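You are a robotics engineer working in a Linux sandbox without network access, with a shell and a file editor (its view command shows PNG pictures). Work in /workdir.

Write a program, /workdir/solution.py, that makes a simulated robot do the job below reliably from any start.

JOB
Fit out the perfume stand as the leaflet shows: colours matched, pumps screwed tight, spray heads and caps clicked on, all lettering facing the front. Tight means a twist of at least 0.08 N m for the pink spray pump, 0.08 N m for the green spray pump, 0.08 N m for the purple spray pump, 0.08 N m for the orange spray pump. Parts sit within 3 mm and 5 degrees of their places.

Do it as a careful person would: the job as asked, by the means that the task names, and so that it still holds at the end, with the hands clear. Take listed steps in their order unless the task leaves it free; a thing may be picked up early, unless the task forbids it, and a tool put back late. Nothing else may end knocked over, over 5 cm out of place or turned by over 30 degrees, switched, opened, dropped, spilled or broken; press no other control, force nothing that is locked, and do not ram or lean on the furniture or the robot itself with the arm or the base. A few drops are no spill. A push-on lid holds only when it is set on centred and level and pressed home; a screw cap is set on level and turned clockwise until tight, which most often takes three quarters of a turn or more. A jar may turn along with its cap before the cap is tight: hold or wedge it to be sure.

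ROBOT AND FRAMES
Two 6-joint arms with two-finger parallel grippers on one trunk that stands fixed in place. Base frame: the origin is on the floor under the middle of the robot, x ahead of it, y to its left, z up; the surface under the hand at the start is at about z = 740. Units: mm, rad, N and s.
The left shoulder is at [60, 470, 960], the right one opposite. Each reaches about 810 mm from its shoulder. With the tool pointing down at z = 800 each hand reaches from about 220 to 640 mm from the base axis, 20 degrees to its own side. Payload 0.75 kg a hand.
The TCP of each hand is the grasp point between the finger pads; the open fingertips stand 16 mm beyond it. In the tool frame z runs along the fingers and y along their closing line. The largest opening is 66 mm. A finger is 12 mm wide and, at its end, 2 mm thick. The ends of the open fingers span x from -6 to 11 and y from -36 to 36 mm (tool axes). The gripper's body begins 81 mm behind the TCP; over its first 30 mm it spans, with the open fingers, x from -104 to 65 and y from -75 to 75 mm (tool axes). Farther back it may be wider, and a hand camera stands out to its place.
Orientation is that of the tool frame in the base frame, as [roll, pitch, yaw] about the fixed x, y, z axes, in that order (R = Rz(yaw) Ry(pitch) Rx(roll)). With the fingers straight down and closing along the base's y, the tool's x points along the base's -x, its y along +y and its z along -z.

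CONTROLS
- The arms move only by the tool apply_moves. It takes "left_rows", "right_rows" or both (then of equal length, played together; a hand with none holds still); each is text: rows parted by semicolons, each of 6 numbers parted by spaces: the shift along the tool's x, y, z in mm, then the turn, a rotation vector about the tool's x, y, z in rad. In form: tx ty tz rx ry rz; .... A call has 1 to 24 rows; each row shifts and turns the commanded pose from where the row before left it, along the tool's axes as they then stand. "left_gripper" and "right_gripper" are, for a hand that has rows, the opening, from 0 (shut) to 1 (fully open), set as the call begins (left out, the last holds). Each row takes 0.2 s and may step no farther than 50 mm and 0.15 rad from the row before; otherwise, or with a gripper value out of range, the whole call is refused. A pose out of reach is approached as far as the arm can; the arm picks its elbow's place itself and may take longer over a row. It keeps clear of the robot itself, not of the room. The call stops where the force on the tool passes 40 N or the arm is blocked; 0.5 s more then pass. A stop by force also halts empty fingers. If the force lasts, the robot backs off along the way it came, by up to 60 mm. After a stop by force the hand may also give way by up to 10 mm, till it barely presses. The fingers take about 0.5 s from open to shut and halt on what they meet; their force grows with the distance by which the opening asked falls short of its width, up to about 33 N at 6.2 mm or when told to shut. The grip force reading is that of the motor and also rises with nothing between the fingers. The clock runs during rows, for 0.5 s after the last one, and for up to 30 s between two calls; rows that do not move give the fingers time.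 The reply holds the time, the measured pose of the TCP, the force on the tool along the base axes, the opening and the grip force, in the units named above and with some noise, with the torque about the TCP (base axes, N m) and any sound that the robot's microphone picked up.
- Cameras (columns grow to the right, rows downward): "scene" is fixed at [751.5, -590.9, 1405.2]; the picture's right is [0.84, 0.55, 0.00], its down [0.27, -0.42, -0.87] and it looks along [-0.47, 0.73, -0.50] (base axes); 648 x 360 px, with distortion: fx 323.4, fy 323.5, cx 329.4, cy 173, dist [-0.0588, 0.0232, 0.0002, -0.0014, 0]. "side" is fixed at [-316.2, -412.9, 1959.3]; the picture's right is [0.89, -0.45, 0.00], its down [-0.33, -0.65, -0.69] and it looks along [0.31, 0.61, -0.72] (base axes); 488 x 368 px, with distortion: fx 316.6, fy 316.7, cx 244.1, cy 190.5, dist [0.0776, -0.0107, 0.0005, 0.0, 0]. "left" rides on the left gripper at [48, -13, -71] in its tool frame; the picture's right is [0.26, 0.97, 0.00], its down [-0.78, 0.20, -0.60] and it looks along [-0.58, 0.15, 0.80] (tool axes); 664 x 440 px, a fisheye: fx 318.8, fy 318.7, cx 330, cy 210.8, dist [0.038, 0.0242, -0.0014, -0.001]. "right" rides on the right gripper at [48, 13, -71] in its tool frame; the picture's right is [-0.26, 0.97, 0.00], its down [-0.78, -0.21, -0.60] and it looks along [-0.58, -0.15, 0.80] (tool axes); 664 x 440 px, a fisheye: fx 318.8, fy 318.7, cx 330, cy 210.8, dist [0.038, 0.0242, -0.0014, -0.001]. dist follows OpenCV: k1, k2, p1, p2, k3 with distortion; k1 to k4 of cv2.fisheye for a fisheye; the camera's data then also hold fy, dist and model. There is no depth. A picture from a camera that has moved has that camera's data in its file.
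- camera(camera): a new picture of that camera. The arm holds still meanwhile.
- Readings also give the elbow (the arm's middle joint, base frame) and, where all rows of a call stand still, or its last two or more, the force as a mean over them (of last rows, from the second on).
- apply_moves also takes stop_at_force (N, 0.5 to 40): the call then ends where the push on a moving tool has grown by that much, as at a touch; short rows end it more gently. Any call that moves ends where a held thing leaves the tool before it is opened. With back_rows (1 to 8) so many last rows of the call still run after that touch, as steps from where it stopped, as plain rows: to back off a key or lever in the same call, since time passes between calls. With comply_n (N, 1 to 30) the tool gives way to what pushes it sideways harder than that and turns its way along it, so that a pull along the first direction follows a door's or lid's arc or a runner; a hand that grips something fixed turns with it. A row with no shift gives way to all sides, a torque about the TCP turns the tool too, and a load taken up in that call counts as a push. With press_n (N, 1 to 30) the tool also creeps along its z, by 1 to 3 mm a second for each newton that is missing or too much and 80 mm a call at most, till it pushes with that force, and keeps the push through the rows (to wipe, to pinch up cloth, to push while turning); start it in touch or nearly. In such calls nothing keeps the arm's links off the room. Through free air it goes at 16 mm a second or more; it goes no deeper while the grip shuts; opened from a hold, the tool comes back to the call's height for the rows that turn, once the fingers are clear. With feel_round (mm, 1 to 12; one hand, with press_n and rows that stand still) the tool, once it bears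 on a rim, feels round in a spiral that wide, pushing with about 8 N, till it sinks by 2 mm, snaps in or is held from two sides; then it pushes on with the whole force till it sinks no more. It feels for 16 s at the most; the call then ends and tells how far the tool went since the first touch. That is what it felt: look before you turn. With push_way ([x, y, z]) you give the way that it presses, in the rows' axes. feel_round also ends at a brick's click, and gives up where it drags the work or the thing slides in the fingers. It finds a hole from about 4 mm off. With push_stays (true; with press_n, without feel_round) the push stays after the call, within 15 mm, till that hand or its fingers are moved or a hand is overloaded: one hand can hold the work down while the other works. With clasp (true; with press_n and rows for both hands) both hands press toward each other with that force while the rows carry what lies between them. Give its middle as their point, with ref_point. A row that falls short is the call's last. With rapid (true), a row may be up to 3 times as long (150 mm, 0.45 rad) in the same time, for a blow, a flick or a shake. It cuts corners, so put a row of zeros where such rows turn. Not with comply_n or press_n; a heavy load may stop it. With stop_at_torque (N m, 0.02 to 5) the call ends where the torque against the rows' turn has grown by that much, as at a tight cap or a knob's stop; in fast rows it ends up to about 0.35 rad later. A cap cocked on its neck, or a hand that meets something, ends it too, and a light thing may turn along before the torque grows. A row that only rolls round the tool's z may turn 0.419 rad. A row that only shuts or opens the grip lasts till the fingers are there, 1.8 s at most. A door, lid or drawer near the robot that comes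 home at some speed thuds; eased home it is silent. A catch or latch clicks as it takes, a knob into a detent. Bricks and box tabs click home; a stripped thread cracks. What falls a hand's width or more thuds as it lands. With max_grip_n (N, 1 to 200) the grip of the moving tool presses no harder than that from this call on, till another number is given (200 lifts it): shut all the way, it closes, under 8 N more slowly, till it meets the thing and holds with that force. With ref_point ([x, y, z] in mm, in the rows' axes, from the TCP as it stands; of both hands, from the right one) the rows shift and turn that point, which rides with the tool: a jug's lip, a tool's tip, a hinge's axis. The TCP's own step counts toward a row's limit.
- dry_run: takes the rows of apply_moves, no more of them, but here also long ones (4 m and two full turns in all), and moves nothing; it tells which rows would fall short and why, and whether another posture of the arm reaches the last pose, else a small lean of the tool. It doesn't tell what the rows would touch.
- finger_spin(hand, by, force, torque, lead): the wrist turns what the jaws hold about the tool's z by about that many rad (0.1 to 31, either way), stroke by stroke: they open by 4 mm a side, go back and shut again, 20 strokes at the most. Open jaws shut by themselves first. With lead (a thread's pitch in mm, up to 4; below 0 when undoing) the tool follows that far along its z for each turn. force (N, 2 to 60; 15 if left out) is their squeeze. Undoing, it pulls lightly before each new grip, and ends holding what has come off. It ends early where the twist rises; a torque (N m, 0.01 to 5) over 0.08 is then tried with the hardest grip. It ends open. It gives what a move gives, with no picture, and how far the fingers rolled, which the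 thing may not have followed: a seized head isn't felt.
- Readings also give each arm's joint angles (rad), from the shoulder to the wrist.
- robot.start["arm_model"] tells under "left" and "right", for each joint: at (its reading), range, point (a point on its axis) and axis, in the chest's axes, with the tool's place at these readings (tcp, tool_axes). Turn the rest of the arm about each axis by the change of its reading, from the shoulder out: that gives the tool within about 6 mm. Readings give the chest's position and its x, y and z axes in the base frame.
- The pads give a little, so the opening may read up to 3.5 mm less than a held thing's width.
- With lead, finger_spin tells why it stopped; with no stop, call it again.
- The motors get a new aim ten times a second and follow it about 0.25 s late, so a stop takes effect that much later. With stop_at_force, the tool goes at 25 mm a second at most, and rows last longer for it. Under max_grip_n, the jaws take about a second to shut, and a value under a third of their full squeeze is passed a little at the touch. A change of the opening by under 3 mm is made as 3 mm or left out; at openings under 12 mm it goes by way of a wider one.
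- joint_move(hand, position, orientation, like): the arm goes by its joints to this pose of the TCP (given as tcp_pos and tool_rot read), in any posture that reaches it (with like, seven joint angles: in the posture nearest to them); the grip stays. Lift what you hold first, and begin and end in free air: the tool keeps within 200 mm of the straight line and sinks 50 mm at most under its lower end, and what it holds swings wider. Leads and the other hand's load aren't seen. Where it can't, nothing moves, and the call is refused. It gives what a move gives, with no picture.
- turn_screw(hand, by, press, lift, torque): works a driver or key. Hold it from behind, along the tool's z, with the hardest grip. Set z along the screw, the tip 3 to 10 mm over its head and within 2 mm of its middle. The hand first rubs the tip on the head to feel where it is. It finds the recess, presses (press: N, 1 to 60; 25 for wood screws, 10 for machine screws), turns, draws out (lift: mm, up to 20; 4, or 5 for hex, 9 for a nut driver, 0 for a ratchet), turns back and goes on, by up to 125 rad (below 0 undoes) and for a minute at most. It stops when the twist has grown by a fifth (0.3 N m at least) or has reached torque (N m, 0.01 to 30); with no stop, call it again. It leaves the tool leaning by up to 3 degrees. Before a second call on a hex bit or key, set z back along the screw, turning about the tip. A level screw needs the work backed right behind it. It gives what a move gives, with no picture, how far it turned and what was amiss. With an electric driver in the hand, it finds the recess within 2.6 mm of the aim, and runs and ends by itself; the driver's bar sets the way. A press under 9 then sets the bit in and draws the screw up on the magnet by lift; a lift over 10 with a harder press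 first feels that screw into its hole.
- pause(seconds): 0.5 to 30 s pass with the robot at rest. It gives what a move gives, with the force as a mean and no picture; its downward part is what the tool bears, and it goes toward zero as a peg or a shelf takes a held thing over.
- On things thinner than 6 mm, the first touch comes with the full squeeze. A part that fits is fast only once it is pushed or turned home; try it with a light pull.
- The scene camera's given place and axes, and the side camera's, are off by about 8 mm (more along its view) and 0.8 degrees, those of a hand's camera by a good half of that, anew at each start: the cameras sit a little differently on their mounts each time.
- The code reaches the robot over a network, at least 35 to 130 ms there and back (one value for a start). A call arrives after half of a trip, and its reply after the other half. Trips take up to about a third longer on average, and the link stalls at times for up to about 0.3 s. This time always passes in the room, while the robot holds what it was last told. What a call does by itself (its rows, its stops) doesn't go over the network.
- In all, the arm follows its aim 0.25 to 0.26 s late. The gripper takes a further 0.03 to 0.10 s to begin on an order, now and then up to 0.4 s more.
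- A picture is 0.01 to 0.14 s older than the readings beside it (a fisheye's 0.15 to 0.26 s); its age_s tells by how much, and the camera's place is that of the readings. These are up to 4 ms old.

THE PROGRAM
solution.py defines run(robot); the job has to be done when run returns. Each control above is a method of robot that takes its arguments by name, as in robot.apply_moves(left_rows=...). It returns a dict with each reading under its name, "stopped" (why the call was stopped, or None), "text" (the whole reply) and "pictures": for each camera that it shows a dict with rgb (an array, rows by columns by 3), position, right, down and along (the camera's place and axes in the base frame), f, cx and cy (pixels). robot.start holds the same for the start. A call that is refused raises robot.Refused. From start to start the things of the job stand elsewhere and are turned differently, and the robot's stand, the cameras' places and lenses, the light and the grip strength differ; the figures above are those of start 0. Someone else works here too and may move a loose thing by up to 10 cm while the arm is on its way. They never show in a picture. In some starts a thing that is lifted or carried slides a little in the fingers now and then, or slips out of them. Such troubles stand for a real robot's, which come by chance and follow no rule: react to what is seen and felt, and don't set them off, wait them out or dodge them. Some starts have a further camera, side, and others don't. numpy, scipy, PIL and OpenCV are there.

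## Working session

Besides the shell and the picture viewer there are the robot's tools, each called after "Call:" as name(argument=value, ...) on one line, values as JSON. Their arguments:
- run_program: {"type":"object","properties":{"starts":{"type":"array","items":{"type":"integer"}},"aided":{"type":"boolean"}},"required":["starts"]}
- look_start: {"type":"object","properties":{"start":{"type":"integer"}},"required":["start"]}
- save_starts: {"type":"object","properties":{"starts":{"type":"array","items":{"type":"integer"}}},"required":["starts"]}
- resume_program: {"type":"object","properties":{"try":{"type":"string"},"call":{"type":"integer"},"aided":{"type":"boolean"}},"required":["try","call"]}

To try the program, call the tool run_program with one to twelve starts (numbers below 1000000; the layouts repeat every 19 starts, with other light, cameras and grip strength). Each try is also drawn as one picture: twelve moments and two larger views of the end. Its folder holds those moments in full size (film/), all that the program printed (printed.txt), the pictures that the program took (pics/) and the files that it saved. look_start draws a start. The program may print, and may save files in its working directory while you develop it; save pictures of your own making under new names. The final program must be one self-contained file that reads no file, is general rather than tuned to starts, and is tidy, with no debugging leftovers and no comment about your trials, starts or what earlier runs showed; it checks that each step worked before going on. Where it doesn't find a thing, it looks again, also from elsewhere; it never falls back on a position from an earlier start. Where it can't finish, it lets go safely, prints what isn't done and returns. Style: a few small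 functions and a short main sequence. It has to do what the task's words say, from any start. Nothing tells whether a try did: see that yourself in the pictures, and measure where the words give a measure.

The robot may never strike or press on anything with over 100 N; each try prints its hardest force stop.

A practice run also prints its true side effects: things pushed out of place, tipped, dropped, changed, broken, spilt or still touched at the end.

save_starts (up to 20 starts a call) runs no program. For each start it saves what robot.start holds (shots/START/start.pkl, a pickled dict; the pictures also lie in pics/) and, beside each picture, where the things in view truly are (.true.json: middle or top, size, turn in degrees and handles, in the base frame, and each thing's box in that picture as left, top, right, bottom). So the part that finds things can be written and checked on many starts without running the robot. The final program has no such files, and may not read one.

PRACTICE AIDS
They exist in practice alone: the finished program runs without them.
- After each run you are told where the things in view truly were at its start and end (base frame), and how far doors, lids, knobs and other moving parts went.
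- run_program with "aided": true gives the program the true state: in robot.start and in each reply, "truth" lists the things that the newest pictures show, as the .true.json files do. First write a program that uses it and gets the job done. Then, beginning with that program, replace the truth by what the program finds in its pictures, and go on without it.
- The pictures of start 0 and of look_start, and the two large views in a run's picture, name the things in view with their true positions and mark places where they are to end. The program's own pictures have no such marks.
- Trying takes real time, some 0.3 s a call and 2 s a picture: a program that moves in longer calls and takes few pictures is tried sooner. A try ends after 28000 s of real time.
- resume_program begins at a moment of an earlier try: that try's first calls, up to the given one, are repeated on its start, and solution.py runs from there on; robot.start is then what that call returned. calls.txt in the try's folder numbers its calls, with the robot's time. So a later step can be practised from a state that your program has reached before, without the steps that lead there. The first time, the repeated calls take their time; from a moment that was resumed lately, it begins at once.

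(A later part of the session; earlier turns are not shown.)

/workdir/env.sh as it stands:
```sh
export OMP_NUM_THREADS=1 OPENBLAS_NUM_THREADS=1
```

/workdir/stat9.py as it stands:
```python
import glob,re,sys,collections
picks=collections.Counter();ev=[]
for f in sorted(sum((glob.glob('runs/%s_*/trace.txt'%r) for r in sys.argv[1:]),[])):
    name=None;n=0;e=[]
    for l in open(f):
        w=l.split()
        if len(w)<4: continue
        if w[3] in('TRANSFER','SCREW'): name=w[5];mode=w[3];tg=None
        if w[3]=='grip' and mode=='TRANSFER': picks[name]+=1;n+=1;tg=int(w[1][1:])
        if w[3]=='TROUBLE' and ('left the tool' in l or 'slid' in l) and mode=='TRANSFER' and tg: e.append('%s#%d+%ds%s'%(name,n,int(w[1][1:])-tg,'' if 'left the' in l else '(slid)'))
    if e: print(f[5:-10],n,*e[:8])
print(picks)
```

Call:
run_program(starts=[191,192,193,194,196,199,200,201,203,206,207,208], aided=true)

```text
start 191: the program ran to its end; ended at 1097 s after 689 calls; force stops 0; side effects: none; picture: runs/027_start191/film.png
truly, at the start (base frame, mm): tester stand middle [416.0, 142.0, 755.0], turned -108.0 degrees; pink perfume bottle middle [561.0, 455.0, 775.0], turned 112.0 degrees; green perfume bottle middle [415.0, 447.0, 783.0], turned -123.0 degrees; purple perfume bottle middle [453.0, 357.0, 783.0], turned -132.0 degrees; orange perfume bottle middle [346.0, 313.0, 783.0], turned -26.0 degrees; name plate middle [277.0, 388.0, 760.0], turned -95.0 degrees; pink spray pump middle [440.0, -88.0, 791.0], turned -90.0 degrees; pink spray head middle [300.0, -178.0, 755.0], turned -90.0 degrees; pink perfume cap middle [365.0, -133.0, 767.0], turned -90.0 degrees; green spray pump middle [440.0, -178.0, 791.0], turned -90.0 degrees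; green spray head middle [300.0, -43.0, 755.0], turned -90.0 degrees; green perfume cap middle [365.0, -88.0, 767.0], turned -90.0 degrees; purple spray pump middle [440.0, -43.0, 791.0], turned -90.0 degrees; purple spray head middle [300.0, -132.0, 755.0], turned -90.0 degrees; purple perfume cap middle [365.0, -178.0, 767.0], turned -90.0 degrees; orange spray pump middle [440.0, -133.0, 791.0], turned -90.0 degrees
truly, at the end (base frame, mm): tester stand middle [416.0, 142.0, 755.0], turned -108.0 degrees; pink perfume bottle middle [453.0, 219.0, 785.0], turned -109.0 degrees; green perfume bottle middle [435.0, 165.0, 785.0], turned -109.0 degrees; purple perfume bottle middle [417.0, 112.0, 785.0], turned -108.0 degrees; orange perfume bottle middle [399.0, 57.0, 785.0], turned -109.0 degrees; name plate middle [388.0, 151.0, 772.0], turned -109.0 degrees; pink spray pump middle [453.0, 219.0, 798.0], turned 73.0 degrees; pink perfume cap middle [453.0, 219.0, 829.0], turned -78.0 degrees; green spray pump middle [435.0, 165.0, 798.0], turned 150.0 degrees; green perfume cap middle [435.0, 165.0, 829.0], turned -61.0 degrees; purple spray pump middle [417.0, 112.0, 798.0], turned 89.0 degrees; purple perfume cap middle [417.0, 112.0, 829.0], turned -26.0 degrees; orange spray pump middle [399.0, 57.0, 798.0], turned 101.0 degrees; orange perfume cap middle [399.0, 57.0, 829.0], turned -82.0 degrees; blue towel middle [376.0, -586.0, 745.0], its own corners [[370.0, -641.0, 748.0], [241.0, -755.0, 743.0], [483.0, -757.0, 743.0], [529.0, -459.0, 743.0]], 72% lying open; bottle board middle [362.0, 381.0, 748.0], turned -95.0 degrees
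the purple cap is not where it was
Not done: nothing

start 192: the program ran to its end; ended at 1355 s after 821 calls; force stops 0; side effects: none; picture: runs/027_start192/film.png
truly, at the start (base frame, mm): tester stand middle [498.0, 52.0, 755.0], turned 85.0 degrees; pink perfume bottle middle [642.0, 319.0, 775.0], turned -39.0 degrees; green perfume bottle middle [379.0, 408.0, 756.0], turned 121.0 degrees; purple perfume bottle middle [544.0, 229.0, 783.0], turned -68.0 degrees; orange perfume bottle middle [447.0, 218.0, 783.0], turned -4.0 degrees; name plate middle [362.0, 268.0, 760.0], turned -89.0 degrees; pink spray pump middle [540.0, -187.0, 791.0], turned -90.0 degrees; pink spray head middle [400.0, -278.0, 755.0], turned -90.0 degrees; pink perfume cap middle [465.0, -233.0, 767.0], turned -90.0 degrees; green spray pump middle [540.0, -278.0, 791.0], turned -90.0 degrees; green spray head middle [400.0, -143.0, 755.0], turned -90.0 degrees; green perfume cap middle [465.0, -188.0, 767.0], turned -90.0 degrees; purple spray pump middle [540.0, -143.0, 791.0], turned -90.0 degrees; purple spray head middle [400.0, -233.0, 755.0], turned -90.0 degrees; purple perfume cap middle [481.0, -294.0, 761.0], turned 149.0 degrees; orange spray pump middle [540.0, -233.0, 791.0], turned -90.0 degrees
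truly, at the end (base frame, mm): tester stand middle [498.0, 52.0, 755.0], turned 85.0 degrees; pink perfume bottle middle [479.0, -32.0, 785.0], turned 85.0 degrees; green perfume bottle middle [484.0, 24.0, 785.0], turned 85.0 degrees; purple perfume bottle middle [490.0, 82.0, 785.0], turned 85.0 degrees; orange perfume bottle middle [494.0, 138.0, 785.0], turned 85.0 degrees; name plate middle [527.0, 49.0, 772.0], turned 85.0 degrees; pink spray pump middle [479.0, -32.0, 798.0], turned 103.0 degrees; pink perfume cap middle [479.0, -32.0, 829.0], turned -85.0 degrees; green spray pump middle [484.0, 24.0, 798.0], turned 161.0 degrees; green perfume cap middle [484.0, 24.0, 829.0], turned -110.0 degrees; purple spray pump middle [490.0, 82.0, 798.0], turned 143.0 degrees; purple perfume cap middle [490.0, 82.0, 829.0], turned -8.0 degrees; orange spray pump middle [494.0, 138.0, 798.0], turned 178.0 degrees; orange perfume cap middle [494.0, 138.0, 829.0], turned -35.0 degrees; blue towel middle [476.0, -686.0, 745.0], its own corners [[470.0, -741.0, 748.0], [341.0, -855.0, 743.0], [583.0, -857.0, 743.0], [629.0, -559.0, 743.0]], 72% lying open; bottle board middle [447.0, 270.0, 748.0], turned -88.0 degrees
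the right hand finds no free way
Not done: nothing

start 193: the program ran to its end; ended at 1024 s after 651 calls; force stops 0; side effects: none; picture: runs/027_start193/film.png
truly, at the start (base frame, mm): tester stand middle [323.0, -9.0, 755.0], turned -113.0 degrees; pink perfume bottle middle [481.0, 287.0, 775.0], turned 153.0 degrees; green perfume bottle middle [269.0, 273.0, 783.0], turned 46.0 degrees; purple perfume bottle middle [394.0, 189.0, 783.0], turned -95.0 degrees; orange perfume bottle middle [248.0, 102.0, 756.0], turned -22.0 degrees; name plate middle [235.0, 231.0, 760.0], turned -86.0 degrees; pink spray pump middle [390.0, -238.0, 791.0], turned -90.0 degrees; pink spray head middle [249.0, -346.0, 755.0], turned -115.0 degrees; pink perfume cap middle [315.0, -283.0, 767.0], turned -90.0 degrees; green spray pump middle [390.0, -328.0, 791.0], turned -90.0 degrees; green spray head middle [250.0, -193.0, 755.0], turned -90.0 degrees; green perfume cap middle [315.0, -238.0, 767.0], turned -90.0 degrees; purple spray pump middle [390.0, -193.0, 791.0], turned -90.0 degrees; purple spray head middle [250.0, -283.0, 755.0], turned -90.0 degrees; purple perfume cap middle [315.0, -328.0, 767.0], turned -90.0 degrees; orange spray pump middle [390.0, -283.0, 791.0], turned -90.0 degrees
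truly, at the end (base frame, mm): tester stand middle [323.0, -9.0, 755.0], turned -113.0 degrees; pink perfume bottle middle [368.0, 65.0, 785.0], turned -113.0 degrees; green perfume bottle middle [345.0, 13.0, 785.0], turned -113.0 degrees; purple perfume bottle middle [322.0, -40.0, 785.0], turned -112.0 degrees; orange perfume bottle middle [300.0, -92.0, 785.0], turned -114.0 degrees; name plate middle [296.0, 2.0, 772.0], turned -114.0 degrees; pink spray pump middle [368.0, 65.0, 798.0], turned 114.0 degrees; pink perfume cap middle [368.0, 65.0, 829.0], turned -151.0 degrees; green spray pump middle [345.0, 13.0, 798.0], turned 124.0 degrees; green perfume cap middle [345.0, 13.0, 829.0], turned -77.0 degrees; purple spray pump middle [322.0, -40.0, 798.0], turned 114.0 degrees; purple perfume cap middle [322.0, -40.0, 829.0], turned -54.0 degrees; orange spray pump middle [300.0, -92.0, 798.0], turned 128.0 degrees; orange perfume cap middle [300.0, -92.0, 829.0], turned -78.0 degrees; blue towel middle [326.0, -736.0, 745.0], its own corners [[320.0, -791.0, 748.0], [191.0, -905.0, 743.0], [433.0, -907.0, 743.0], [479.0, -609.0, 743.0]], 72% lying open; pump board middle [318.0, -262.0, 771.0], turned -90.0 degrees
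Not done: nothing

start 194: the program ran to its end; ended at 1043 s after 662 calls; force stops 0; side effects: none; picture: runs/027_start194/film.png
truly, at the start (base frame, mm): tester stand middle [320.0, -74.0, 755.0], turned -90.0 degrees; pink perfume bottle middle [411.0, 70.0, 775.0], turned -166.0 degrees; green perfume bottle middle [344.0, 259.0, 783.0], turned 49.0 degrees; purple perfume bottle middle [397.0, 147.0, 783.0], turned -95.0 degrees; orange perfume bottle middle [298.0, 179.0, 783.0], turned -176.0 degrees; name plate middle [216.0, 220.0, 760.0], turned -98.0 degrees; pink spray pump middle [375.0, -290.0, 791.0], turned -93.0 degrees; pink spray head middle [231.0, -373.0, 755.0], turned -93.0 degrees; pink perfume cap middle [298.0, -331.0, 767.0], turned -93.0 degrees; green spray pump middle [371.0, -380.0, 791.0], turned -93.0 degrees; green spray head middle [237.0, -238.0, 755.0], turned -93.0 degrees; green perfume cap middle [300.0, -286.0, 767.0], turned -93.0 degrees; purple spray pump middle [377.0, -245.0, 791.0], turned -93.0 degrees; purple spray head middle [233.0, -328.0, 755.0], turned -93.0 degrees; purple perfume cap middle [296.0, -376.0, 767.0], turned -93.0 degrees; orange spray pump middle [373.0, -335.0, 791.0], turned -93.0 degrees
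truly, at the end (base frame, mm): tester stand middle [321.0, -77.0, 755.0], turned -89.0 degrees; pink perfume bottle middle [331.0, 9.0, 785.0], turned -89.0 degrees; green perfume bottle middle [331.0, -49.0, 785.0], turned -89.0 degrees; purple perfume bottle middle [332.0, -106.0, 785.0], turned -90.0 degrees; orange perfume bottle middle [333.0, -163.0, 785.0], turned -89.0 degrees; name plate middle [292.0, -78.0, 772.0], turned -89.0 degrees; pink spray pump middle [331.0, 9.0, 798.0], turned 114.0 degrees; pink spray head middle [331.0, 9.0, 835.0], turned -110.0 degrees; pink perfume cap middle [331.0, 9.0, 829.0], turned -82.0 degrees; green spray pump middle [331.0, -49.0, 798.0], turned 136.0 degrees; green perfume cap middle [331.0, -49.0, 829.0], turned -69.0 degrees; purple spray pump middle [332.0, -106.0, 798.0], turned 117.0 degrees; purple perfume cap middle [332.0, -106.0, 829.0], turned -49.0 degrees; orange spray pump middle [333.0, -163.0, 798.0], turned 120.0 degrees; orange perfume cap middle [333.0, -163.0, 829.0], turned -98.0 degrees; pump board middle [302.0, -310.0, 771.0], turned -93.0 degrees
Not done: nothing

start 196: the program ran to its end; ended at 1221 s after 748 calls; force stops 0; side effects: none; picture: runs/027_start196/film.png
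truly, at the start (base frame, mm): tester stand middle [353.0, -57.0, 755.0], turned -86.0 degrees; pink perfume bottle middle [504.0, 207.0, 775.0], turned 107.0 degrees; green perfume bottle middle [297.0, 248.0, 783.0], turned 85.0 degrees; purple perfume bottle middle [484.0, 93.0, 756.0], turned 29.0 degrees; orange perfume bottle middle [335.0, 158.0, 783.0], turned -88.0 degrees; name plate middle [260.0, 181.0, 760.0], turned -81.0 degrees; pink spray pump middle [429.0, -287.0, 791.0], turned -93.0 degrees; pink spray head middle [284.0, -368.0, 755.0], turned -93.0 degrees; pink perfume cap middle [351.0, -327.0, 767.0], turned -93.0 degrees; green spray pump middle [423.0, -376.0, 791.0], turned -93.0 degrees; green spray head middle [291.0, -234.0, 755.0], turned -93.0 degrees; green perfume cap middle [354.0, -282.0, 767.0], turned -93.0 degrees; purple spray pump middle [431.0, -242.0, 791.0], turned -93.0 degrees; purple spray head middle [286.0, -324.0, 755.0], turned -93.0 degrees; purple perfume cap middle [331.0, -386.0, 761.0], turned -176.0 degrees; orange spray pump middle [426.0, -332.0, 791.0], turned -93.0 degrees
truly, at the end (base frame, mm): tester stand middle [353.0, -57.0, 755.0], turned -86.0 degrees; pink perfume bottle middle [358.0, 29.0, 785.0], turned -87.0 degrees; green perfume bottle middle [361.0, -28.0, 785.0], turned -86.0 degrees; purple perfume bottle middle [366.0, -85.0, 785.0], turned -88.0 degrees; orange perfume bottle middle [370.0, -141.0, 785.0], turned -86.0 degrees; name plate middle [324.0, -59.0, 772.0], turned -86.0 degrees; pink spray pump middle [358.0, 29.0, 798.0], turned 102.0 degrees; pink perfume cap middle [358.0, 29.0, 829.0], turned -73.0 degrees; green spray pump middle [361.0, -28.0, 798.0], turned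 138.0 degrees; green perfume cap middle [361.0, -28.0, 829.0], turned -71.0 degrees; purple spray pump middle [366.0, -85.0, 798.0], turned 104.0 degrees; purple perfume cap middle [366.0, -85.0, 829.0], turned 108.0 degrees; orange spray pump middle [370.0, -141.0, 798.0], turned 134.0 degrees; orange perfume cap middle [370.0, -141.0, 829.0], turned 90.0 degrees; pump board middle [353.0, -306.0, 771.0], turned -94.0 degrees; blue towel middle [376.0, -786.0, 745.0], its own corners [[370.0, -841.0, 748.0], [241.0, -955.0, 743.0], [483.0, -957.0, 743.0], [529.0, -659.0, 743.0]], 72% lying open
the purple bottle is not where it was
Not done: nothing

start 199: the program ran to its end; ended at 1297 s after 808 calls; force stops 0; side effects: none; picture: runs/027_start199/film.png
truly, at the start (base frame, mm): tester stand middle [475.0, 56.0, 755.0], turned -98.0 degrees; pink perfume bottle middle [639.0, 304.0, 775.0], turned 159.0 degrees; green perfume bottle middle [422.0, 346.0, 783.0], turned 11.0 degrees; purple perfume bottle middle [602.0, 219.0, 756.0], turned 49.0 degrees; orange perfume bottle middle [429.0, 279.0, 783.0], turned -107.0 degrees; name plate middle [366.0, 326.0, 760.0], turned -100.0 degrees; pink spray pump middle [483.0, -172.0, 761.0], turned -142.0 degrees; pink spray head middle [394.0, -261.0, 755.0], turned -160.0 degrees; pink perfume cap middle [444.0, -214.0, 767.0], turned -92.0 degrees; green spray pump middle [518.0, -261.0, 791.0], turned -92.0 degrees; green spray head middle [382.0, -122.0, 755.0], turned -92.0 degrees; green perfume cap middle [446.0, -169.0, 767.0], turned -92.0 degrees; purple spray pump middle [522.0, -126.0, 791.0], turned -92.0 degrees; purple spray head middle [379.0, -212.0, 755.0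], turned -92.0 degrees; purple perfume cap middle [443.0, -259.0, 767.0], turned -92.0 degrees; orange spray pump middle [519.0, -216.0, 791.0], turned -92.0 degrees
truly, at the end (base frame, mm): tester stand middle [475.0, 56.0, 755.0], turned -98.0 degrees; pink perfume bottle middle [499.0, 138.0, 785.0], turned -99.0 degrees; green perfume bottle middle [490.0, 82.0, 785.0], turned -98.0 degrees; purple perfume bottle middle [481.0, 25.0, 785.0], turned -99.0 degrees; orange perfume bottle middle [473.0, -31.0, 785.0], turned -98.0 degrees; name plate middle [446.0, 59.0, 772.0], turned -98.0 degrees; pink spray pump middle [499.0, 138.0, 798.0], turned -55.0 degrees; pink perfume cap middle [499.0, 138.0, 829.0], turned -7.0 degrees; green spray pump middle [490.0, 82.0, 798.0], turned 155.0 degrees; green perfume cap middle [490.0, 82.0, 829.0], turned -109.0 degrees; purple spray pump middle [481.0, 25.0, 798.0], turned 96.0 degrees; purple perfume cap middle [481.0, 25.0, 829.0], turned -23.0 degrees; orange spray pump middle [473.0, -31.0, 798.0], turned 109.0 degrees; orange perfume cap middle [473.0, -31.0, 829.0], turned -91.0 degrees; bottle board middle [449.0, 312.0, 748.0], turned -100.0 degrees; blue towel middle [476.0, -686.0, 745.0], its own corners [[470.0, -741.0, 748.0], [341.0, -855.0, 743.0], [583.0, -857.0, 743.0], [629.0, -559.0, 743.0]], 72% lying open
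things are not as they seemed
Not done: nothing

start 200: the program ran to its end; ended at 1311 s after 832 calls; force stops 0; side effects: none; picture: runs/027_start200/film.png
truly, at the start (base frame, mm): tester stand middle [316.0, 55.0, 755.0], turned -140.0 degrees; pink perfume bottle middle [401.0, 330.0, 783.0], turned 121.0 degrees; green perfume bottle middle [291.0, 401.0, 756.0], turned 167.0 degrees; purple perfume bottle middle [445.0, 247.0, 756.0], turned -89.0 degrees; orange perfume bottle middle [243.0, 300.0, 783.0], turned 79.0 degrees; name plate middle [209.0, 286.0, 760.0], turned -92.0 degrees; pink spray pump middle [390.0, -188.0, 791.0], turned -90.0 degrees; pink spray head middle [250.0, -278.0, 755.0], turned -90.0 degrees; pink perfume cap middle [315.0, -233.0, 767.0], turned -90.0 degrees; green spray pump middle [390.0, -278.0, 791.0], turned -90.0 degrees; green spray head middle [250.0, -143.0, 755.0], turned -90.0 degrees; green perfume cap middle [315.0, -188.0, 767.0], turned -90.0 degrees; purple spray pump middle [356.0, -112.0, 753.0], turned 156.0 degrees; purple spray head middle [250.0, -233.0, 755.0], turned -90.0 degrees; purple perfume cap middle [315.0, -278.0, 767.0], turned -90.0 degrees; orange spray pump middle [390.0, -233.0, 791.0], turned -90.0 degrees
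truly, at the end (base frame, mm): tester stand middle [316.0, 55.0, 755.0], turned -140.0 degrees; pink perfume bottle middle [388.0, 102.0, 785.0], turned -140.0 degrees; green perfume bottle middle [344.0, 65.0, 785.0], turned -140.0 degrees; purple perfume bottle middle [301.0, 28.0, 785.0], turned -140.0 degrees; orange perfume bottle middle [258.0, -8.0, 785.0], turned -140.0 degrees; name plate middle [296.0, 77.0, 772.0], turned -140.0 degrees; pink spray pump middle [388.0, 102.0, 798.0], turned 66.0 degrees; pink perfume cap middle [388.0, 102.0, 829.0], turned 40.0 degrees; green spray pump middle [344.0, 65.0, 798.0], turned 119.0 degrees; green perfume cap middle [344.0, 65.0, 829.0], turned -111.0 degrees; purple spray pump middle [301.0, 28.0, 798.0], turned 28.0 degrees; purple perfume cap middle [301.0, 28.0, 829.0], turned -54.0 degrees; orange perfume cap middle [258.0, -8.0, 829.0], turned -73.0 degrees; blue towel middle [326.0, -686.0, 745.0], its own corners [[320.0, -741.0, 748.0], [191.0, -855.0, 743.0], [433.0, -857.0, 743.0], [479.0, -559.0, 743.0]], 72% lying open; bottle board middle [293.0, 284.0, 748.0], turned -92.0 degrees; pump board middle [320.0, -211.0, 771.0], turned -91.0 degrees
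the left arm was stopped in row 4 (left hand): the held thing left the tool; the commanded pose is now the measured one
the left arm was stopped in row 4 (left hand): the held thing left the tool; the commanded pose is now the measured one
Not done: nothing

start 201: the program ran to its end; ended at 1257 s after 779 calls; force stops 0; side effects: none; picture: runs/027_start201/film.png
truly, at the start (base frame, mm): tester stand middle [452.0, 92.0, 755.0], turned 102.0 degrees; pink perfume bottle middle [643.0, 391.0, 775.0], turned 45.0 degrees; green perfume bottle middle [376.0, 419.0, 783.0], turned -176.0 degrees; purple perfume bottle middle [491.0, 254.0, 756.0], turned -153.0 degrees; orange perfume bottle middle [383.0, 301.0, 783.0], turned -142.0 degrees; name plate middle [313.0, 327.0, 760.0], turned -74.0 degrees; pink spray pump middle [474.0, -141.0, 791.0], turned -91.0 degrees; pink spray head middle [333.0, -229.0, 755.0], turned -91.0 degrees; pink perfume cap middle [398.0, -185.0, 767.0], turned -91.0 degrees; green spray pump middle [473.0, -231.0, 791.0], turned -91.0 degrees; green spray head middle [335.0, -94.0, 755.0], turned -91.0 degrees; green perfume cap middle [399.0, -140.0, 767.0], turned -91.0 degrees; purple spray pump middle [447.0, -92.0, 763.0], turned -113.0 degrees; purple spray head middle [333.0, -184.0, 755.0], turned -91.0 degrees; purple perfume cap middle [398.0, -230.0, 767.0], turned -91.0 degrees; orange spray pump middle [473.0, -186.0, 791.0], turned -91.0 degrees
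truly, at the end (base frame, mm): tester stand middle [452.0, 92.0, 755.0], turned 102.0 degrees; pink perfume bottle middle [459.0, 6.0, 785.0], turned 101.0 degrees; green perfume bottle middle [447.0, 62.0, 785.0], turned 101.0 degrees; purple perfume bottle middle [436.0, 118.0, 785.0], turned 102.0 degrees; orange perfume bottle middle [424.0, 173.0, 785.0], turned 102.0 degrees; name plate middle [480.0, 98.0, 772.0], turned 102.0 degrees; pink spray pump middle [459.0, 6.0, 798.0], turned 100.0 degrees; pink perfume cap middle [459.0, 6.0, 829.0], turned -65.0 degrees; green spray pump middle [447.0, 62.0, 798.0], turned 110.0 degrees; green perfume cap middle [447.0, 62.0, 829.0], turned -111.0 degrees; purple perfume cap middle [436.0, 118.0, 829.0], turned -1.0 degrees; orange spray pump middle [424.0, 173.0, 798.0], turned 178.0 degrees; orange perfume cap middle [424.0, 173.0, 829.0], turned -25.0 degrees; bottle board middle [394.0, 351.0, 748.0], turned -74.0 degrees; blue towel middle [426.0, -636.0, 745.0], its own corners [[420.0, -691.0, 748.0], [291.0, -805.0, 743.0], [533.0, -807.0, 743.0], [579.0, -509.0, 743.0]], 72% lying open
things are not as they seemed
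Not done: nothing

start 203: the program ran to its end; ended at 1242 s after 775 calls; force stops 0; side effects: none; picture: runs/027_start203/film.png
truly, at the start (base frame, mm): tester stand middle [413.0, 92.0, 755.0], turned -92.0 degrees; pink perfume bottle middle [536.0, 232.0, 775.0], turned 151.0 degrees; green perfume bottle middle [390.0, 398.0, 783.0], turned -67.0 degrees; purple perfume bottle middle [533.0, 342.0, 783.0], turned 92.0 degrees; orange perfume bottle middle [274.0, 400.0, 756.0], turned 80.0 degrees; name plate middle [349.0, 350.0, 760.0], turned -87.0 degrees; pink spray pump middle [490.0, -137.0, 791.0], turned -90.0 degrees; pink spray head middle [350.0, -227.0, 755.0], turned -90.0 degrees; pink perfume cap middle [415.0, -182.0, 767.0], turned -90.0 degrees; green spray pump middle [490.0, -227.0, 791.0], turned -90.0 degrees; green spray head middle [350.0, -92.0, 755.0], turned -90.0 degrees; green perfume cap middle [415.0, -137.0, 767.0], turned -90.0 degrees; purple spray pump middle [490.0, -92.0, 791.0], turned -90.0 degrees; purple spray head middle [350.0, -182.0, 755.0], turned -90.0 degrees; purple perfume cap middle [415.0, -227.0, 767.0], turned -90.0 degrees; orange spray pump middle [490.0, -182.0, 791.0], turned -90.0 degrees
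truly, at the end (base frame, mm): tester stand middle [412.0, 92.0, 755.0], turned -93.0 degrees; pink perfume bottle middle [427.0, 177.0, 785.0], turned -93.0 degrees; green perfume bottle middle [425.0, 120.0, 785.0], turned -93.0 degrees; purple perfume bottle middle [422.0, 63.0, 785.0], turned -93.0 degrees; orange perfume bottle middle [419.0, 6.0, 785.0], turned -92.0 degrees; name plate middle [384.0, 94.0, 772.0], turned -93.0 degrees; pink spray pump middle [427.0, 177.0, 798.0], turned 164.0 degrees; pink perfume cap middle [427.0, 177.0, 829.0], turned -34.0 degrees; green spray pump middle [425.0, 120.0, 798.0], turned 72.0 degrees; green perfume cap middle [425.0, 120.0, 829.0], turned -139.0 degrees; purple spray pump middle [422.0, 63.0, 798.0], turned 76.0 degrees; purple perfume cap middle [422.0, 63.0, 829.0], turned -125.0 degrees; orange spray pump middle [419.0, 6.0, 798.0], turned 103.0 degrees; orange perfume cap middle [419.0, 6.0, 829.0], turned -88.0 degrees; blue towel middle [426.0, -636.0, 745.0], its own corners [[421.0, -691.0, 748.0], [291.0, -805.0, 743.0], [533.0, -807.0, 743.0], [579.0, -509.0, 743.0]], 72% lying open; bottle board middle [434.0, 354.0, 748.0], turned -87.0 degrees
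Not done: nothing

start 206: the program ran to its end; ended at 1396 s after 887 calls; force stops 0; side effects: none; picture: runs/027_start206/film.png
truly, at the start (base frame, mm): tester stand middle [308.0, -8.0, 755.0], turned -116.0 degrees; pink perfume bottle middle [464.0, 306.0, 775.0], turned 167.0 degrees; green perfume bottle middle [303.0, 296.0, 783.0], turned -20.0 degrees; purple perfume bottle middle [374.0, 259.0, 783.0], turned 74.0 degrees; orange perfume bottle middle [305.0, 205.0, 783.0], turned -97.0 degrees; name plate middle [235.0, 240.0, 760.0], turned -90.0 degrees; pink spray pump middle [390.0, -237.0, 791.0], turned -90.0 degrees; pink spray head middle [250.0, -328.0, 755.0], turned -90.0 degrees; pink perfume cap middle [315.0, -283.0, 767.0], turned -90.0 degrees; green spray pump middle [390.0, -328.0, 791.0], turned -90.0 degrees; green spray head middle [250.0, -193.0, 755.0], turned -90.0 degrees; green perfume cap middle [315.0, -238.0, 767.0], turned -90.0 degrees; purple spray pump middle [390.0, -193.0, 791.0], turned -90.0 degrees; purple spray head middle [250.0, -283.0, 755.0], turned -90.0 degrees; purple perfume cap middle [316.0, -344.0, 761.0], turned 166.0 degrees; orange spray pump middle [390.0, -283.0, 791.0], turned -90.0 degrees
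truly, at the end (base frame, mm): tester stand middle [308.0, -8.0, 755.0], turned -116.0 degrees; pink perfume bottle middle [354.0, 64.0, 785.0], turned -115.0 degrees; green perfume bottle middle [330.0, 13.0, 785.0], turned -116.0 degrees; purple perfume bottle middle [305.0, -38.0, 785.0], turned -116.0 degrees; orange perfume bottle middle [281.0, -90.0, 785.0], turned -116.0 degrees; name plate middle [282.0, 5.0, 772.0], turned -116.0 degrees; pink spray pump middle [354.0, 64.0, 798.0], turned 132.0 degrees; pink perfume cap middle [354.0, 64.0, 829.0], turned -116.0 degrees; green perfume cap middle [330.0, 13.0, 829.0], turned -80.0 degrees; purple perfume cap middle [305.0, -38.0, 829.0], turned -153.0 degrees; orange spray pump middle [281.0, -90.0, 798.0], turned 125.0 degrees; orange perfume cap middle [281.0, -90.0, 829.0], turned -78.0 degrees; blue towel middle [326.0, -736.0, 745.0], its own corners [[320.0, -791.0, 748.0], [191.0, -905.0, 743.0], [433.0, -907.0, 743.0], [479.0, -609.0, 743.0]], 72% lying open; pump board middle [320.0, -259.0, 771.0], turned -91.0 degrees; bottle board middle [320.0, 241.0, 748.0], turned -90.0 degrees
the purple cap does not go into its seat
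the purple cap does not go into its seat
Not done: nothing

start 207: the program ran to its end; ended at 1096 s after 674 calls; force stops 0; side effects: none; picture: runs/027_start207/film.png
truly, at the start (base frame, mm): tester stand middle [318.0, 84.0, 755.0], turned -101.0 degrees; pink perfume bottle middle [493.0, 362.0, 775.0], turned -12.0 degrees; green perfume bottle middle [298.0, 381.0, 783.0], turned -101.0 degrees; purple perfume bottle middle [462.0, 231.0, 756.0], turned -135.0 degrees; orange perfume bottle middle [302.0, 311.0, 783.0], turned -94.0 degrees; name plate middle [230.0, 342.0, 760.0], turned -87.0 degrees; pink spray pump middle [390.0, -138.0, 791.0], turned -90.0 degrees; pink spray head middle [250.0, -228.0, 755.0], turned -90.0 degrees; pink perfume cap middle [315.0, -183.0, 767.0], turned -90.0 degrees; green spray pump middle [390.0, -228.0, 791.0], turned -90.0 degrees; green spray head middle [250.0, -93.0, 755.0], turned -90.0 degrees; green perfume cap middle [315.0, -138.0, 767.0], turned -90.0 degrees; purple spray pump middle [390.0, -93.0, 791.0], turned -90.0 degrees; purple spray head middle [250.0, -183.0, 755.0], turned -90.0 degrees; purple perfume cap middle [302.0, -246.0, 761.0], turned -165.0 degrees; orange spray pump middle [390.0, -183.0, 791.0], turned -90.0 degrees
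truly, at the end (base frame, mm): tester stand middle [318.0, 84.0, 755.0], turned -101.0 degrees; pink perfume bottle middle [345.0, 165.0, 785.0], turned -101.0 degrees; green perfume bottle middle [334.0, 110.0, 785.0], turned -101.0 degrees; purple perfume bottle middle [323.0, 53.0, 785.0], turned -101.0 degrees; orange perfume bottle middle [312.0, -3.0, 785.0], turned -102.0 degrees; name plate middle [289.0, 90.0, 772.0], turned -101.0 degrees; pink spray pump middle [345.0, 165.0, 798.0], turned 65.0 degrees; pink perfume cap middle [345.0, 165.0, 829.0], turned -115.0 degrees; green spray pump middle [334.0, 110.0, 798.0], turned 78.0 degrees; green perfume cap middle [334.0, 110.0, 829.0], turned -134.0 degrees; purple spray pump middle [323.0, 53.0, 798.0], turned 111.0 degrees; purple perfume cap middle [323.0, 53.0, 829.0], turned 109.0 degrees; orange spray pump middle [312.0, -3.0, 798.0], turned 117.0 degrees; orange perfume cap middle [312.0, -3.0, 829.0], turned -84.0 degrees; blue towel middle [326.0, -636.0, 745.0], its own corners [[320.0, -691.0, 748.0], [191.0, -805.0, 743.0], [433.0, -807.0, 743.0], [479.0, -509.0, 743.0]], 72% lying open; bottle board middle [315.0, 347.0, 748.0], turned -87.0 degrees
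Not done: nothing

start 208: the program ran to its end; ended at 1219 s after 796 calls; force stops 0; side effects: none; picture: runs/027_start208/film.png
truly, at the start (base frame, mm): tester stand middle [344.0, -81.0, 755.0], turned 159.0 degrees; pink perfume bottle middle [472.0, 82.0, 775.0], turned 165.0 degrees; green perfume bottle middle [327.0, 84.0, 756.0], turned 82.0 degrees; purple perfume bottle middle [510.0, 283.0, 756.0], turned -69.0 degrees; orange perfume bottle middle [336.0, 240.0, 783.0], turned 128.0 degrees; name plate middle [263.0, 215.0, 760.0], turned -95.0 degrees; pink spray pump middle [432.0, -278.0, 791.0], turned -89.0 degrees; pink spray head middle [294.0, -371.0, 755.0], turned -89.0 degrees; pink perfume cap middle [358.0, -325.0, 767.0], turned -89.0 degrees; green spray pump middle [434.0, -368.0, 791.0], turned -89.0 degrees; green spray head middle [283.0, -228.0, 755.0], turned -137.0 degrees; green perfume cap middle [357.0, -280.0, 767.0], turned -89.0 degrees; purple spray pump middle [432.0, -233.0, 791.0], turned -89.0 degrees; purple spray head middle [293.0, -326.0, 755.0], turned -89.0 degrees; purple perfume cap middle [359.0, -370.0, 767.0], turned -89.0 degrees; orange spray pump middle [433.0, -323.0, 791.0], turned -89.0 degrees
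truly, at the end (base frame, mm): tester stand middle [344.0, -81.0, 755.0], turned 159.0 degrees; pink perfume bottle middle [420.0, -122.0, 785.0], turned 158.0 degrees; green perfume bottle middle [367.0, -102.0, 785.0], turned 159.0 degrees; purple perfume bottle middle [314.0, -81.0, 785.0], turned 159.0 degrees; orange perfume bottle middle [261.0, -60.0, 785.0], turned 159.0 degrees; name plate middle [355.0, -54.0, 772.0], turned 159.0 degrees; pink spray pump middle [420.0, -122.0, 798.0], turned 108.0 degrees; pink perfume cap middle [420.0, -122.0, 829.0], turned -105.0 degrees; green spray pump middle [367.0, -102.0, 798.0], turned 132.0 degrees; green perfume cap middle [367.0, -102.0, 829.0], turned -53.0 degrees; purple spray pump middle [314.0, -81.0, 798.0], turned 119.0 degrees; purple perfume cap middle [314.0, -81.0, 829.0], turned -54.0 degrees; orange spray pump middle [261.0, -60.0, 798.0], turned 132.0 degrees; orange perfume cap middle [261.0, -60.0, 829.0], turned -177.0 degrees; pump board middle [360.0, -303.0, 771.0], turned -89.0 degrees; blue towel middle [376.0, -786.0, 745.0], its own corners [[370.0, -841.0, 748.0], [241.0, -955.0, 743.0], [483.0, -957.0, 743.0], [529.0, -659.0, 743.0]], 72% lying open
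the fingers did not close well on the orange head
the orange head is not where it was
Not done: nothing
```

```bash
cd /workdir && . ./env.sh && timeout 100 python stat9.py 022 023 024 025 027 && cat stat1.py | head -30 && timeout 100 python stat1.py 027 | cut -c1-260
```

```text
022_start97 22 cap#16+54s
023_start125 22 bottle#6+2s plate#22+4s
023_start126 21 plate#20+3s
023_start127 24 bottle#3+68s
023_start128 22 bottle#3+4s
023_start144 26 pump#10+4s
024_start154 23 bottle#2+5s
024_start158 23 head#11+60s(slid)
024_start160 25 cap#24+72s
025_start178 23 bottle#5+3s bottle#6+3s bottle#9+2s bottle#9+9s(slid)
027_start200 24 bottle#7+2s bottle#8+4s
Counter({'bottle': 356, 'head': 273, 'pump': 270, 'cap': 262, 'plate': 62})
import sys,glob,re,collections
import numpy as np
rows=[]
for pat in sys.argv[1:]:
  for f in sorted(glob.glob('runs/%s_start*/trace.txt'%pat)):
    cur=None
    for l in open(f):
        w=l.split()
        if len(w)<4: continue
        if w[3] in('TRANSFER','SCREW','END'):
            if cur: cur['t']=int(w[1][1:])-cur['t'];rows.append(cur)
            cur=None
            if w[3]=='TRANSFER':
                m=re.search(r'lean \[\s*(\S+)\s+([^\s\]]+)\s*\] (\w+)',l)
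                cur=dict(run=f.split('/')[1],name=w[4]+' '+w[5],kind=w[5],arm=w[6],l0=float(m[1]),l1=float(m[2]),final=m[3]=='True',tries=0,tr=[],t=int(w[1][1:]),left=0)
        elif cur:
            if w[3]=='stand': cur['tries']+=1
            if w[3]=='TROUBLE': cur['tr'].append(' '.join(w[4:12]))
G=collections.defaultdict(list)
for r in rows:
    if r['final']: G[r['kind'],int(round(r['l1']/10-.01)*10)].append(r)
for k in sorted(G): print(k,len(G[k]),'tries',''.join(str(min(r['tries'],9))+('!' if r['tr'] else '') for r in G[k]),'t',int(np.mean([r['t'] for r in G[k]])))
for r in rows:
    if r['tr']: print(r['run'],r['name'],r['arm'],r['l0'],r['l1'],r['final'],r['tries'],r['tr'][:2])
('bottle', 0) 33 tries 11111111111111210!0!111111111111121 t 41
('bottle', 10) 6 tries 111121 t 45
('bottle', 20) 1 tries 1 t 42
('bottle', 30) 2 tries 11 t 36
('bottle', 40) 3 tries 111 t 43
('bottle', 50) 5 tries 21211 t 47
('cap', 0) 20 tries 21111122211111121112 t 46
('cap', 10) 6 tries 111211 t 43
('cap', 20) 3 tries 112 t 41
('cap', 30) 8 tries 11111121 t 41
('cap', 40) 6 tries 0!11111 t 41
('cap', 50) 7 tries 1115!121 t 68
('cap', 60) 1 tries 5! t 164
('head', 0) 28 tries 11111111111111111111111110!0!1 t 33
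('head', 10) 9 tries 111111111 t 36
('head', 20) 7 tries 110!1111 t 35
('head', 30) 5 tries 11121 t 46
('head', 40) 3 tries 3!11 t 63
('plate', 0) 1 tries 1 t 52
('plate', 10) 10 tries 1111111111 t 52
('plate', 20) 1 tries 1 t 66
('pump', 0) 20 tries 11111111111111111111 t 39
('pump', 10) 7 tries 1111111 t 42
('pump', 20) 3 tries 111 t 40
('pump', 30) 8 tries 11111221 t 47
('pump', 40) 4 tries 1111 t 42
('pump', 50) 3 tries 121 t 56
('pump', 60) 4 tries 1011 t 44
027_start191 purple cap right 40.0 40.03 True 0 ['the purple cap is not where it was']
027_start192 purple head right 39.99 39.99 True 3 ['the right hand finds no free way']
027_start196 purple bottle left 11.0 10.0 False 0 ['the purple bottle is not where it was']
027_start199 pink head right 0.0 0.0 False 0 ['things are not as they seemed']
027_start200 orange bottle left 0.23 0.0 True 0 ['the left arm was stopped in row 4']
027_start200 orange bottle left 0.09 0.0 True 0 ['the left arm was stopped in row 4']
027_start201 pink head right 20.0 19.98 True 0 ['things are not as they seemed']
027_start206 purple cap right 29.73 60.0 True 5 ['the purple cap does not go into its']
027_start206 purple cap right 39.95 49.99 True 5 ['the purple cap does not go into its']
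027_start208 orange head right 0.01 0.02 True 0 ['the fingers did not close well on the']
027_start208 orange head right 0.01 0.02 True 0 ['the orange head is not where it was']
```

```bash
cd /workdir && . ./env.sh && grep -n "TRANSFER purple cap" runs/027_start206/trace.txt | cut -c1-150; awk '/TRANSFER purple cap/{n++} n>=2' runs/027_start206/trace.txt | grep -E "TRANSFER|hold|stack|push|TROUBLE|TEXT|glide" | cut -c1-170 | head -75
```

```text
347:c545 t891 v115 TRANSFER purple cap right lean [29.73 60.  ] True [310.94 -37.26 810.11]
413:c659 t1055 v139 TRANSFER purple cap right lean [39.95 49.99] True [310.6  -37.96 809.68]
517:c824 t1292 v172 TRANSFER purple cap right lean [40.4  50.01] True [311.87 -36.16 810.55]
c659 t1055 v139 TRANSFER purple cap right lean [39.95 49.99] True [310.6  -37.96 809.68]
c667 t1068 v141 glide [ 6.12  2.56 -5.94] [ 0.57  0.15 -0.15]
c668 t1069 v141 glide [ 0.94  0.39 -7.91] [1.15 0.5  0.8 ]
c675 t1086 v143 hold purple cap [-0.21  0.2  -0.1 ] [ 0.73 -0.49  0.01] [0.64] 181 26.00
c675 t1086 v143 stack purple head [-0.02  0.18  0.53] 0.81 0.82 45
c677 t1088 v144 hold purple cap [-0.47  0.09 -0.55] [ 0.13 -1.    0.01] [0.74] 74 26.00
c679 t1090 v144 glide [-0.25 -1.58 -9.2 ] [-1.88 -0.16  0.22]
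c680 t1092 v144 glide [ 4.75  2.85 -4.14] [-0.65 -0.32 -0.22]
c681 t1093 v144 glide [ 0.94  0.51 -6.59] [0.57 0.36 0.26]
c682 t1094 v144 glide [ -2.85  -3.84 -15.81] [ 1.98 -1.22 -0.26]
c683 t1095 v144 glide [ 2.83  4.06 -6.49] [-0.51  1.3   1.52]
c684 t1097 v144 push 9 0.68 (-3.20 -0.60 14.20) 6
c685 t1099 v144 push 14 -1.77 (0.40 4.60 20.20) 6
c686 t1101 v144 push 19 -2.89 (2.30 4.20 31.20) 6
c693 t1110 v146 hold purple cap [-0.23  0.11 -5.61] [ 0.95 -0.16 -0.04] [0.67] 211 26.00
c693 t1110 v146 stack purple head [ 0.59  0.85 -0.03] 0.71 0.80 46
c695 t1112 v147 hold purple cap [-0.45  0.06 -0.38] [ 0.1  -0.46 -0.05] [0.77] 92 26.00
c697 t1114 v147 glide [ -0.18  -0.94 -10.06] [ 0.53 -0.42  0.37]
c698 t1116 v147 glide [-2.    0.76 -8.37] [ 0.09 -0.24  0.8 ]
c699 t1117 v147 glide [ 1.12  1.49 -6.3 ] [-0.69 -0.87 -1.62]
c700 t1118 v147 glide [ 2.69  3.29 -7.84] [-0.6   1.06  0.49]
c701 t1119 v147 glide [  2.11  -0.91 -10.79] [0.42 0.96 2.92]
c702 t1121 v147 push 9 4.99 (-3.60 -3.80 22.10) 6
c709 t1130 v149 hold purple cap [-0.78 -0.21 -1.  ] [-0.98 -9.5  -0.09] [ 0.59  0.52  0.36  0.48  0.5  -0.05  0.11  0.48  0.13] 232 25.10
c709 t1130 v149 stack purple head [-0.24 -0.65  0.2 ] 0.94 0.94 48
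c711 t1132 v150 hold purple cap [ 0.26 -0.02  0.59] [-0.86 -2.33 -0.03] [0.66] 112 25.10
c713 t1134 v150 glide [ 4.15  3.22 -6.46] [ 0.14 -0.82 -0.47]
c714 t1136 v150 glide [-0.97  2.55 -7.55] [-0.44 -0.73 -0.9 ]
c715 t1137 v150 glide [ 0.65  0.72 -6.11] [0.43 0.76 0.46]
c716 t1138 v150 glide [  1.82  -1.86 -12.47] [-0.77  0.71  1.11]
c717 t1139 v150 glide [  0.4   -0.03 -11.65] [ 2.43  4.33 12.62]
c724 t1147 v152 hold purple cap [0.14 0.01 0.02] [-0.13  0.54 -0.06] [0.74] 238 25.10
c724 t1147 v152 stack purple head [ 0.37  0.62 -0.4 ] 0.88 1.00 14
c726 t1149 v153 hold purple cap [-0.1   0.08 -0.02] [-0.29 -0.92 -0.06] [0.74] 113 25.10
c728 t1151 v153 glide [ 4.17  1.2  -6.39] [ 0.27 -1.3  -0.5 ]
c729 t1152 v153 glide [-0.84  3.19 -7.28] [ 0.48 -0.97  0.07]
c730 t1153 v153 glide [-0.28  0.95 -0.73] [-0.44 -0.03 -0.43]
c731 t1154 v153 glide [ 2.27 -1.04 -5.95] [-0.19  0.53  0.25]
c732 t1156 v153 glide [  0.61  -0.54 -12.27] [0.58 0.78 2.1 ]
c733 t1157 v153 glide [  0.41  -0.02 -12.64] [ 2.59  4.34 13.32]
c740 t1164 v155 hold purple cap [ 0.17 -0.07  0.05] [ 0.2   0.93 -0.06] [0.79] 224 25.10
c740 t1164 v155 stack purple head [ 0.1  -0.29  0.03] 0.61 1.00 11
c742 t1166 v156 hold purple cap [-0.22  0.09 -0.08] [-0.23 -1.07 -0.04] [0.78] 116 25.10
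c744 t1169 v156 glide [ 0.12 -0.9  -9.9 ] [-0.93 -0.45 -0.95]
c745 t1170 v156 glide [ 4.66  3.89 -3.79] [ 0.44 -0.59  0.04]
c746 t1171 v156 glide [-1.71  1.98 -6.58] [ 1.1   0.02 -0.69]
c747 t1172 v156 glide [ -0.68  -0.   -11.33] [0.13 1.43 1.78]
c748 t1174 v156 glide [  2.19  -1.11 -12.31] [ 1.98  4.06 13.29]
c751 t1177 v156 TROUBLE the purple cap does not go into its seat 
c757 t1190 v157 hold purple cap [-0.46 -0.04  0.26] [0.05 0.18 0.25] [0.8] 133 25.10
c759 t1192 v157 glide [ 2.49  5.67 -6.38] [-0.   -0.42 -0.6 ]
c760 t1193 v157 glide [ 0.85  1.53 -7.24] [ 0.5  -0.2  -0.04]
c761 t1194 v157 push 2 1.66 (-7.10 -7.90 7.10) 6
c774 t1220 v162 TRANSFER orange cap right lean [0.02 0.01] True [285.85 -90.12 809.81]
c781 t1230 v164 glide [ -3.31  -5.41 -11.63] [0.13 0.92 1.33]
c782 t1232 v164 glide [-0.82 -1.8  -9.29] [0.99 0.01 0.14]
c788 t1240 v166 hold orange cap [ 0.8   0.03 -0.46] [0.01 0.99 0.04] [0.9] 201 26.00
c788 t1240 v166 stack orange head [ 0.35 -0.47 -0.18] 0.73 1.00 6
c790 t1242 v167 hold orange cap [ 0.02  0.12 -0.07] [0.13 0.42 0.05] [0.89] 76 26.00
c792 t1244 v167 glide [ 0.41 -2.05 -9.38] [ 0.17  0.42 -0.71]
c793 t1245 v167 glide [-0.69 -1.36 -7.27] [ 0.54 -0.24  1.12]
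c794 t1246 v167 glide [-1.59  0.71 -8.12] [-0.18 -1.52 -0.77]
c795 t1248 v167 glide [  0.21   1.3  -11.24] [0.47 0.38 0.24]
c796 t1249 v167 glide [  1.57  -1.13 -10.72] [-0.12  0.11  0.46]
c797 t1251 v167 push 9 -2.09 (4.50 6.50 12.10) 6
c798 t1252 v167 push 14 -7.93 (4.90 6.30 12.00) 6
c805 t1260 v169 hold orange cap [-0.94 -0.21 -9.  ] [-0.25 -3.8  -0.11] [ 0.51  0.26 -0.05  0.04  0.08 -0.07  0.04  0.14 -0.05] 194 26.00
c805 t1260 v169 stack orange head [ 0.35  0.68 -0.06] 0.67 1.00 6
c807 t1262 v170 hold orange cap [-0.25  0.13 -0.22] [-0.04  1.39 -0.01] [0.94] 71 26.00
c809 t1264 v170 glide [-0.59 -2.22 -8.68] [-0.69  0.65  1.68]
c810 t1266 v170 glide [ 0.11 -1.6  -9.65] [-1.23  0.25 -1.2 ]
c811 t1267 v170 glide [2.94 2.45 3.22] [-0.57 -0.67 -1.57]
c812 t1268 v170 glide [ 1.43  2.02 -4.99] [1.04 0.66 0.78]
c813 t1269 v170 glide [ -5.04  -4.18 -16.14] [-0.72 -0.43  0.92]
c814 t1270 v170 glide [  1.06  -0.84 -11.41] [-0.26 -0.22 -1.76]
```

```bash
cd /workdir && . ./env.sh && awk '/TRANSFER orange head/{n++} n>=1' runs/027_start208/trace.txt | cut -c1-170 | head -32; grep -B12 -A8 "no free way" runs/027_start192/trace.txt | cut -c1-170
```

```text
c577 t910 v117 TRANSFER orange head right lean [0.01 0.02] True [273.69 -63.75 828.3 ]
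c581 t914 v119 locate orange head [-3.88  0.89 -0.37] [ 0.01  0.01 -0.48] 1.71
c583 t918 v119 lead [ 1.74  2.32 17.25]
c584 t919 v119 glide [ -5.11  -6.71 -11.2 ] [-1.28 -0.09 -0.71]
c585 t920 v119 glide [ 4.66  2.8  -5.45] [-1.01 -1.31  0.08]
c586 t920 v119 glide [ 0.02  2.17 -0.6 ] [-0.76 -0.87 -0.03]
c587 t922 v119 grip 0.00 19.70
c587 t922 v119 TROUBLE the fingers did not close well on the orange head 
c590 t926 v119 plan 0.20
c590 t926 v119 TRANSFER orange head right lean [0.01 0.02] True [273.69 -63.75 828.3 ]
c594 t930 v121 locate orange head [0. 0. 0.] [0. 0. 0.] 0.00
c594 t930 v121 TROUBLE the orange head is not where it was 
c608 t955 v126 identify orange head ([ 321.88 -338.27  747.84] [0. 0. 1.]) [ 0.5  -2.56]
c608 t955 v126 plan 0.40
c608 t955 v126 TRANSFER orange head right lean [0.   0.02] True [273.69 -63.75 828.3 ]
c612 t962 v128 locate orange head [-0.57 -0.4  -0.86] [0.01 0.   0.17] 1.67
c614 t965 v128 lead [ 1.57 -0.73 16.24]
c615 t966 v128 glide [-1.43  2.07 -8.15] [-0.15  1.29  1.42]
c616 t967 v128 glide [-0.33 -2.88 -9.28] [0.35 0.57 0.58]
c617 t969 v128 grip 12.20 25.30
c622 t976 v130 hold orange head [0.47 0.   0.08] [ 0.14  1.14 -0.01] [0.94] 72 12.20
c622 t976 v130 stand [-0.12  0.59 -0.08] [0.15 0.05 0.01] 0.81 136
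c622 t976 v130 stack orange pump [ 0.36 -0.5   0.16] 0.58 0.76 37
c624 t978 v131 hold orange head [ 0.25 -0.02 -0.29] [0.04 0.56 0.01] [1.] 24 12.20
c625 t979 v131 lead [ 0.11  2.83 19.55]
c626 t980 v131 glide [  0.24  -2.25 -11.47] [ 1.03  2.36 -0.36]
c627 t981 v131 glide [-1.56 -3.4  -7.55] [ 0.08  0.03 -0.37]
c628 t982 v131 glide [-0.87  0.27 -3.62] [-0.3   0.79  1.54]
c629 t984 v131 TEXT None heard: snap
c629 t984 v131 push 9 -0.74 (4.70 6.90 15.30) 4
c632 t988 v131 plan 0.10
c632 t988 v131 TRANSFER pink cap right lean [0.02 0.04] True [ 432.86 -126.21  810.53]
c504 t860 v104 stand [-0.18 -0.51 -0.41] [-0.04  0.11  0.04] 0.98 173
c504 t860 v104 stack purple pump [ 0.27  0.38 -0.12] 0.65 0.68 41
c506 t864 v105 hold purple head [-0. -0. -0.] [-0. -0. -0.] [ 0.  -0.1 -0.1 -0.1 -0.1 -0.1 -0.1 -0.1 -0.1] 0 12.20
c507 t865 v105 lead [ 1.82  3.58 18.16]
c508 t866 v105 glide [-0.25 -1.84  7.47] [-1.8  -0.87 -9.12]
c509 t867 v105 glide [ 0.93 -0.27 -3.36] [-1.21 -0.03 -1.21]
c510 t868 v105 glide [ 0.89 -0.39 -3.13] [-0.11 -0.09 -0.91]
c511 t869 v105 glide [ 0.09 -0.01 -3.81] [0.01 0.36 2.64]
c512 t871 v105 push 9 6.57 (-1.80 -2.00 16.60) 2
c519 t878 v107 hold purple head [ 0.06 -0.19 -0.25] [ 0.28  1.94 -0.01] [0.83] 58 12.20
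c519 t878 v107 stand [ 0.1   0.1  -0.09] [-0.08  0.19  0.05] 0.99 172
c519 t878 v107 stack purple pump [0.43 0.52 0.22] 0.55 0.65 37
c519 t878 v107 TROUBLE the right hand finds no free way 
c526 t898 v108 hold purple head [-0.02  0.05  0.59] [ 0.12 -0.02 -0.  ] [1.] 29 12.20
c527 t899 v108 lead [-0.6  -1.61 18.66]
c528 t901 v108 glide [ 1.78  5.29 -7.2 ] [-1.04  0.57 -0.94]
c529 t902 v108 glide [ 3.67 -1.02 -6.9 ] [ 0.13 -0.07  0.23]
c530 t903 v108 push 2 0.37 (-5.90 -8.10 8.60) 2
c545 t934 v113 identify purple head ([384.75 -39.94 738.51] [-0. -0.  1.]) [ 0.5  -3.04]
c545 t934 v113 plan 2.40
c545 t934 v113 TRANSFER purple head left lean [15.   14.98] True [488.28  80.13 828.85]
```

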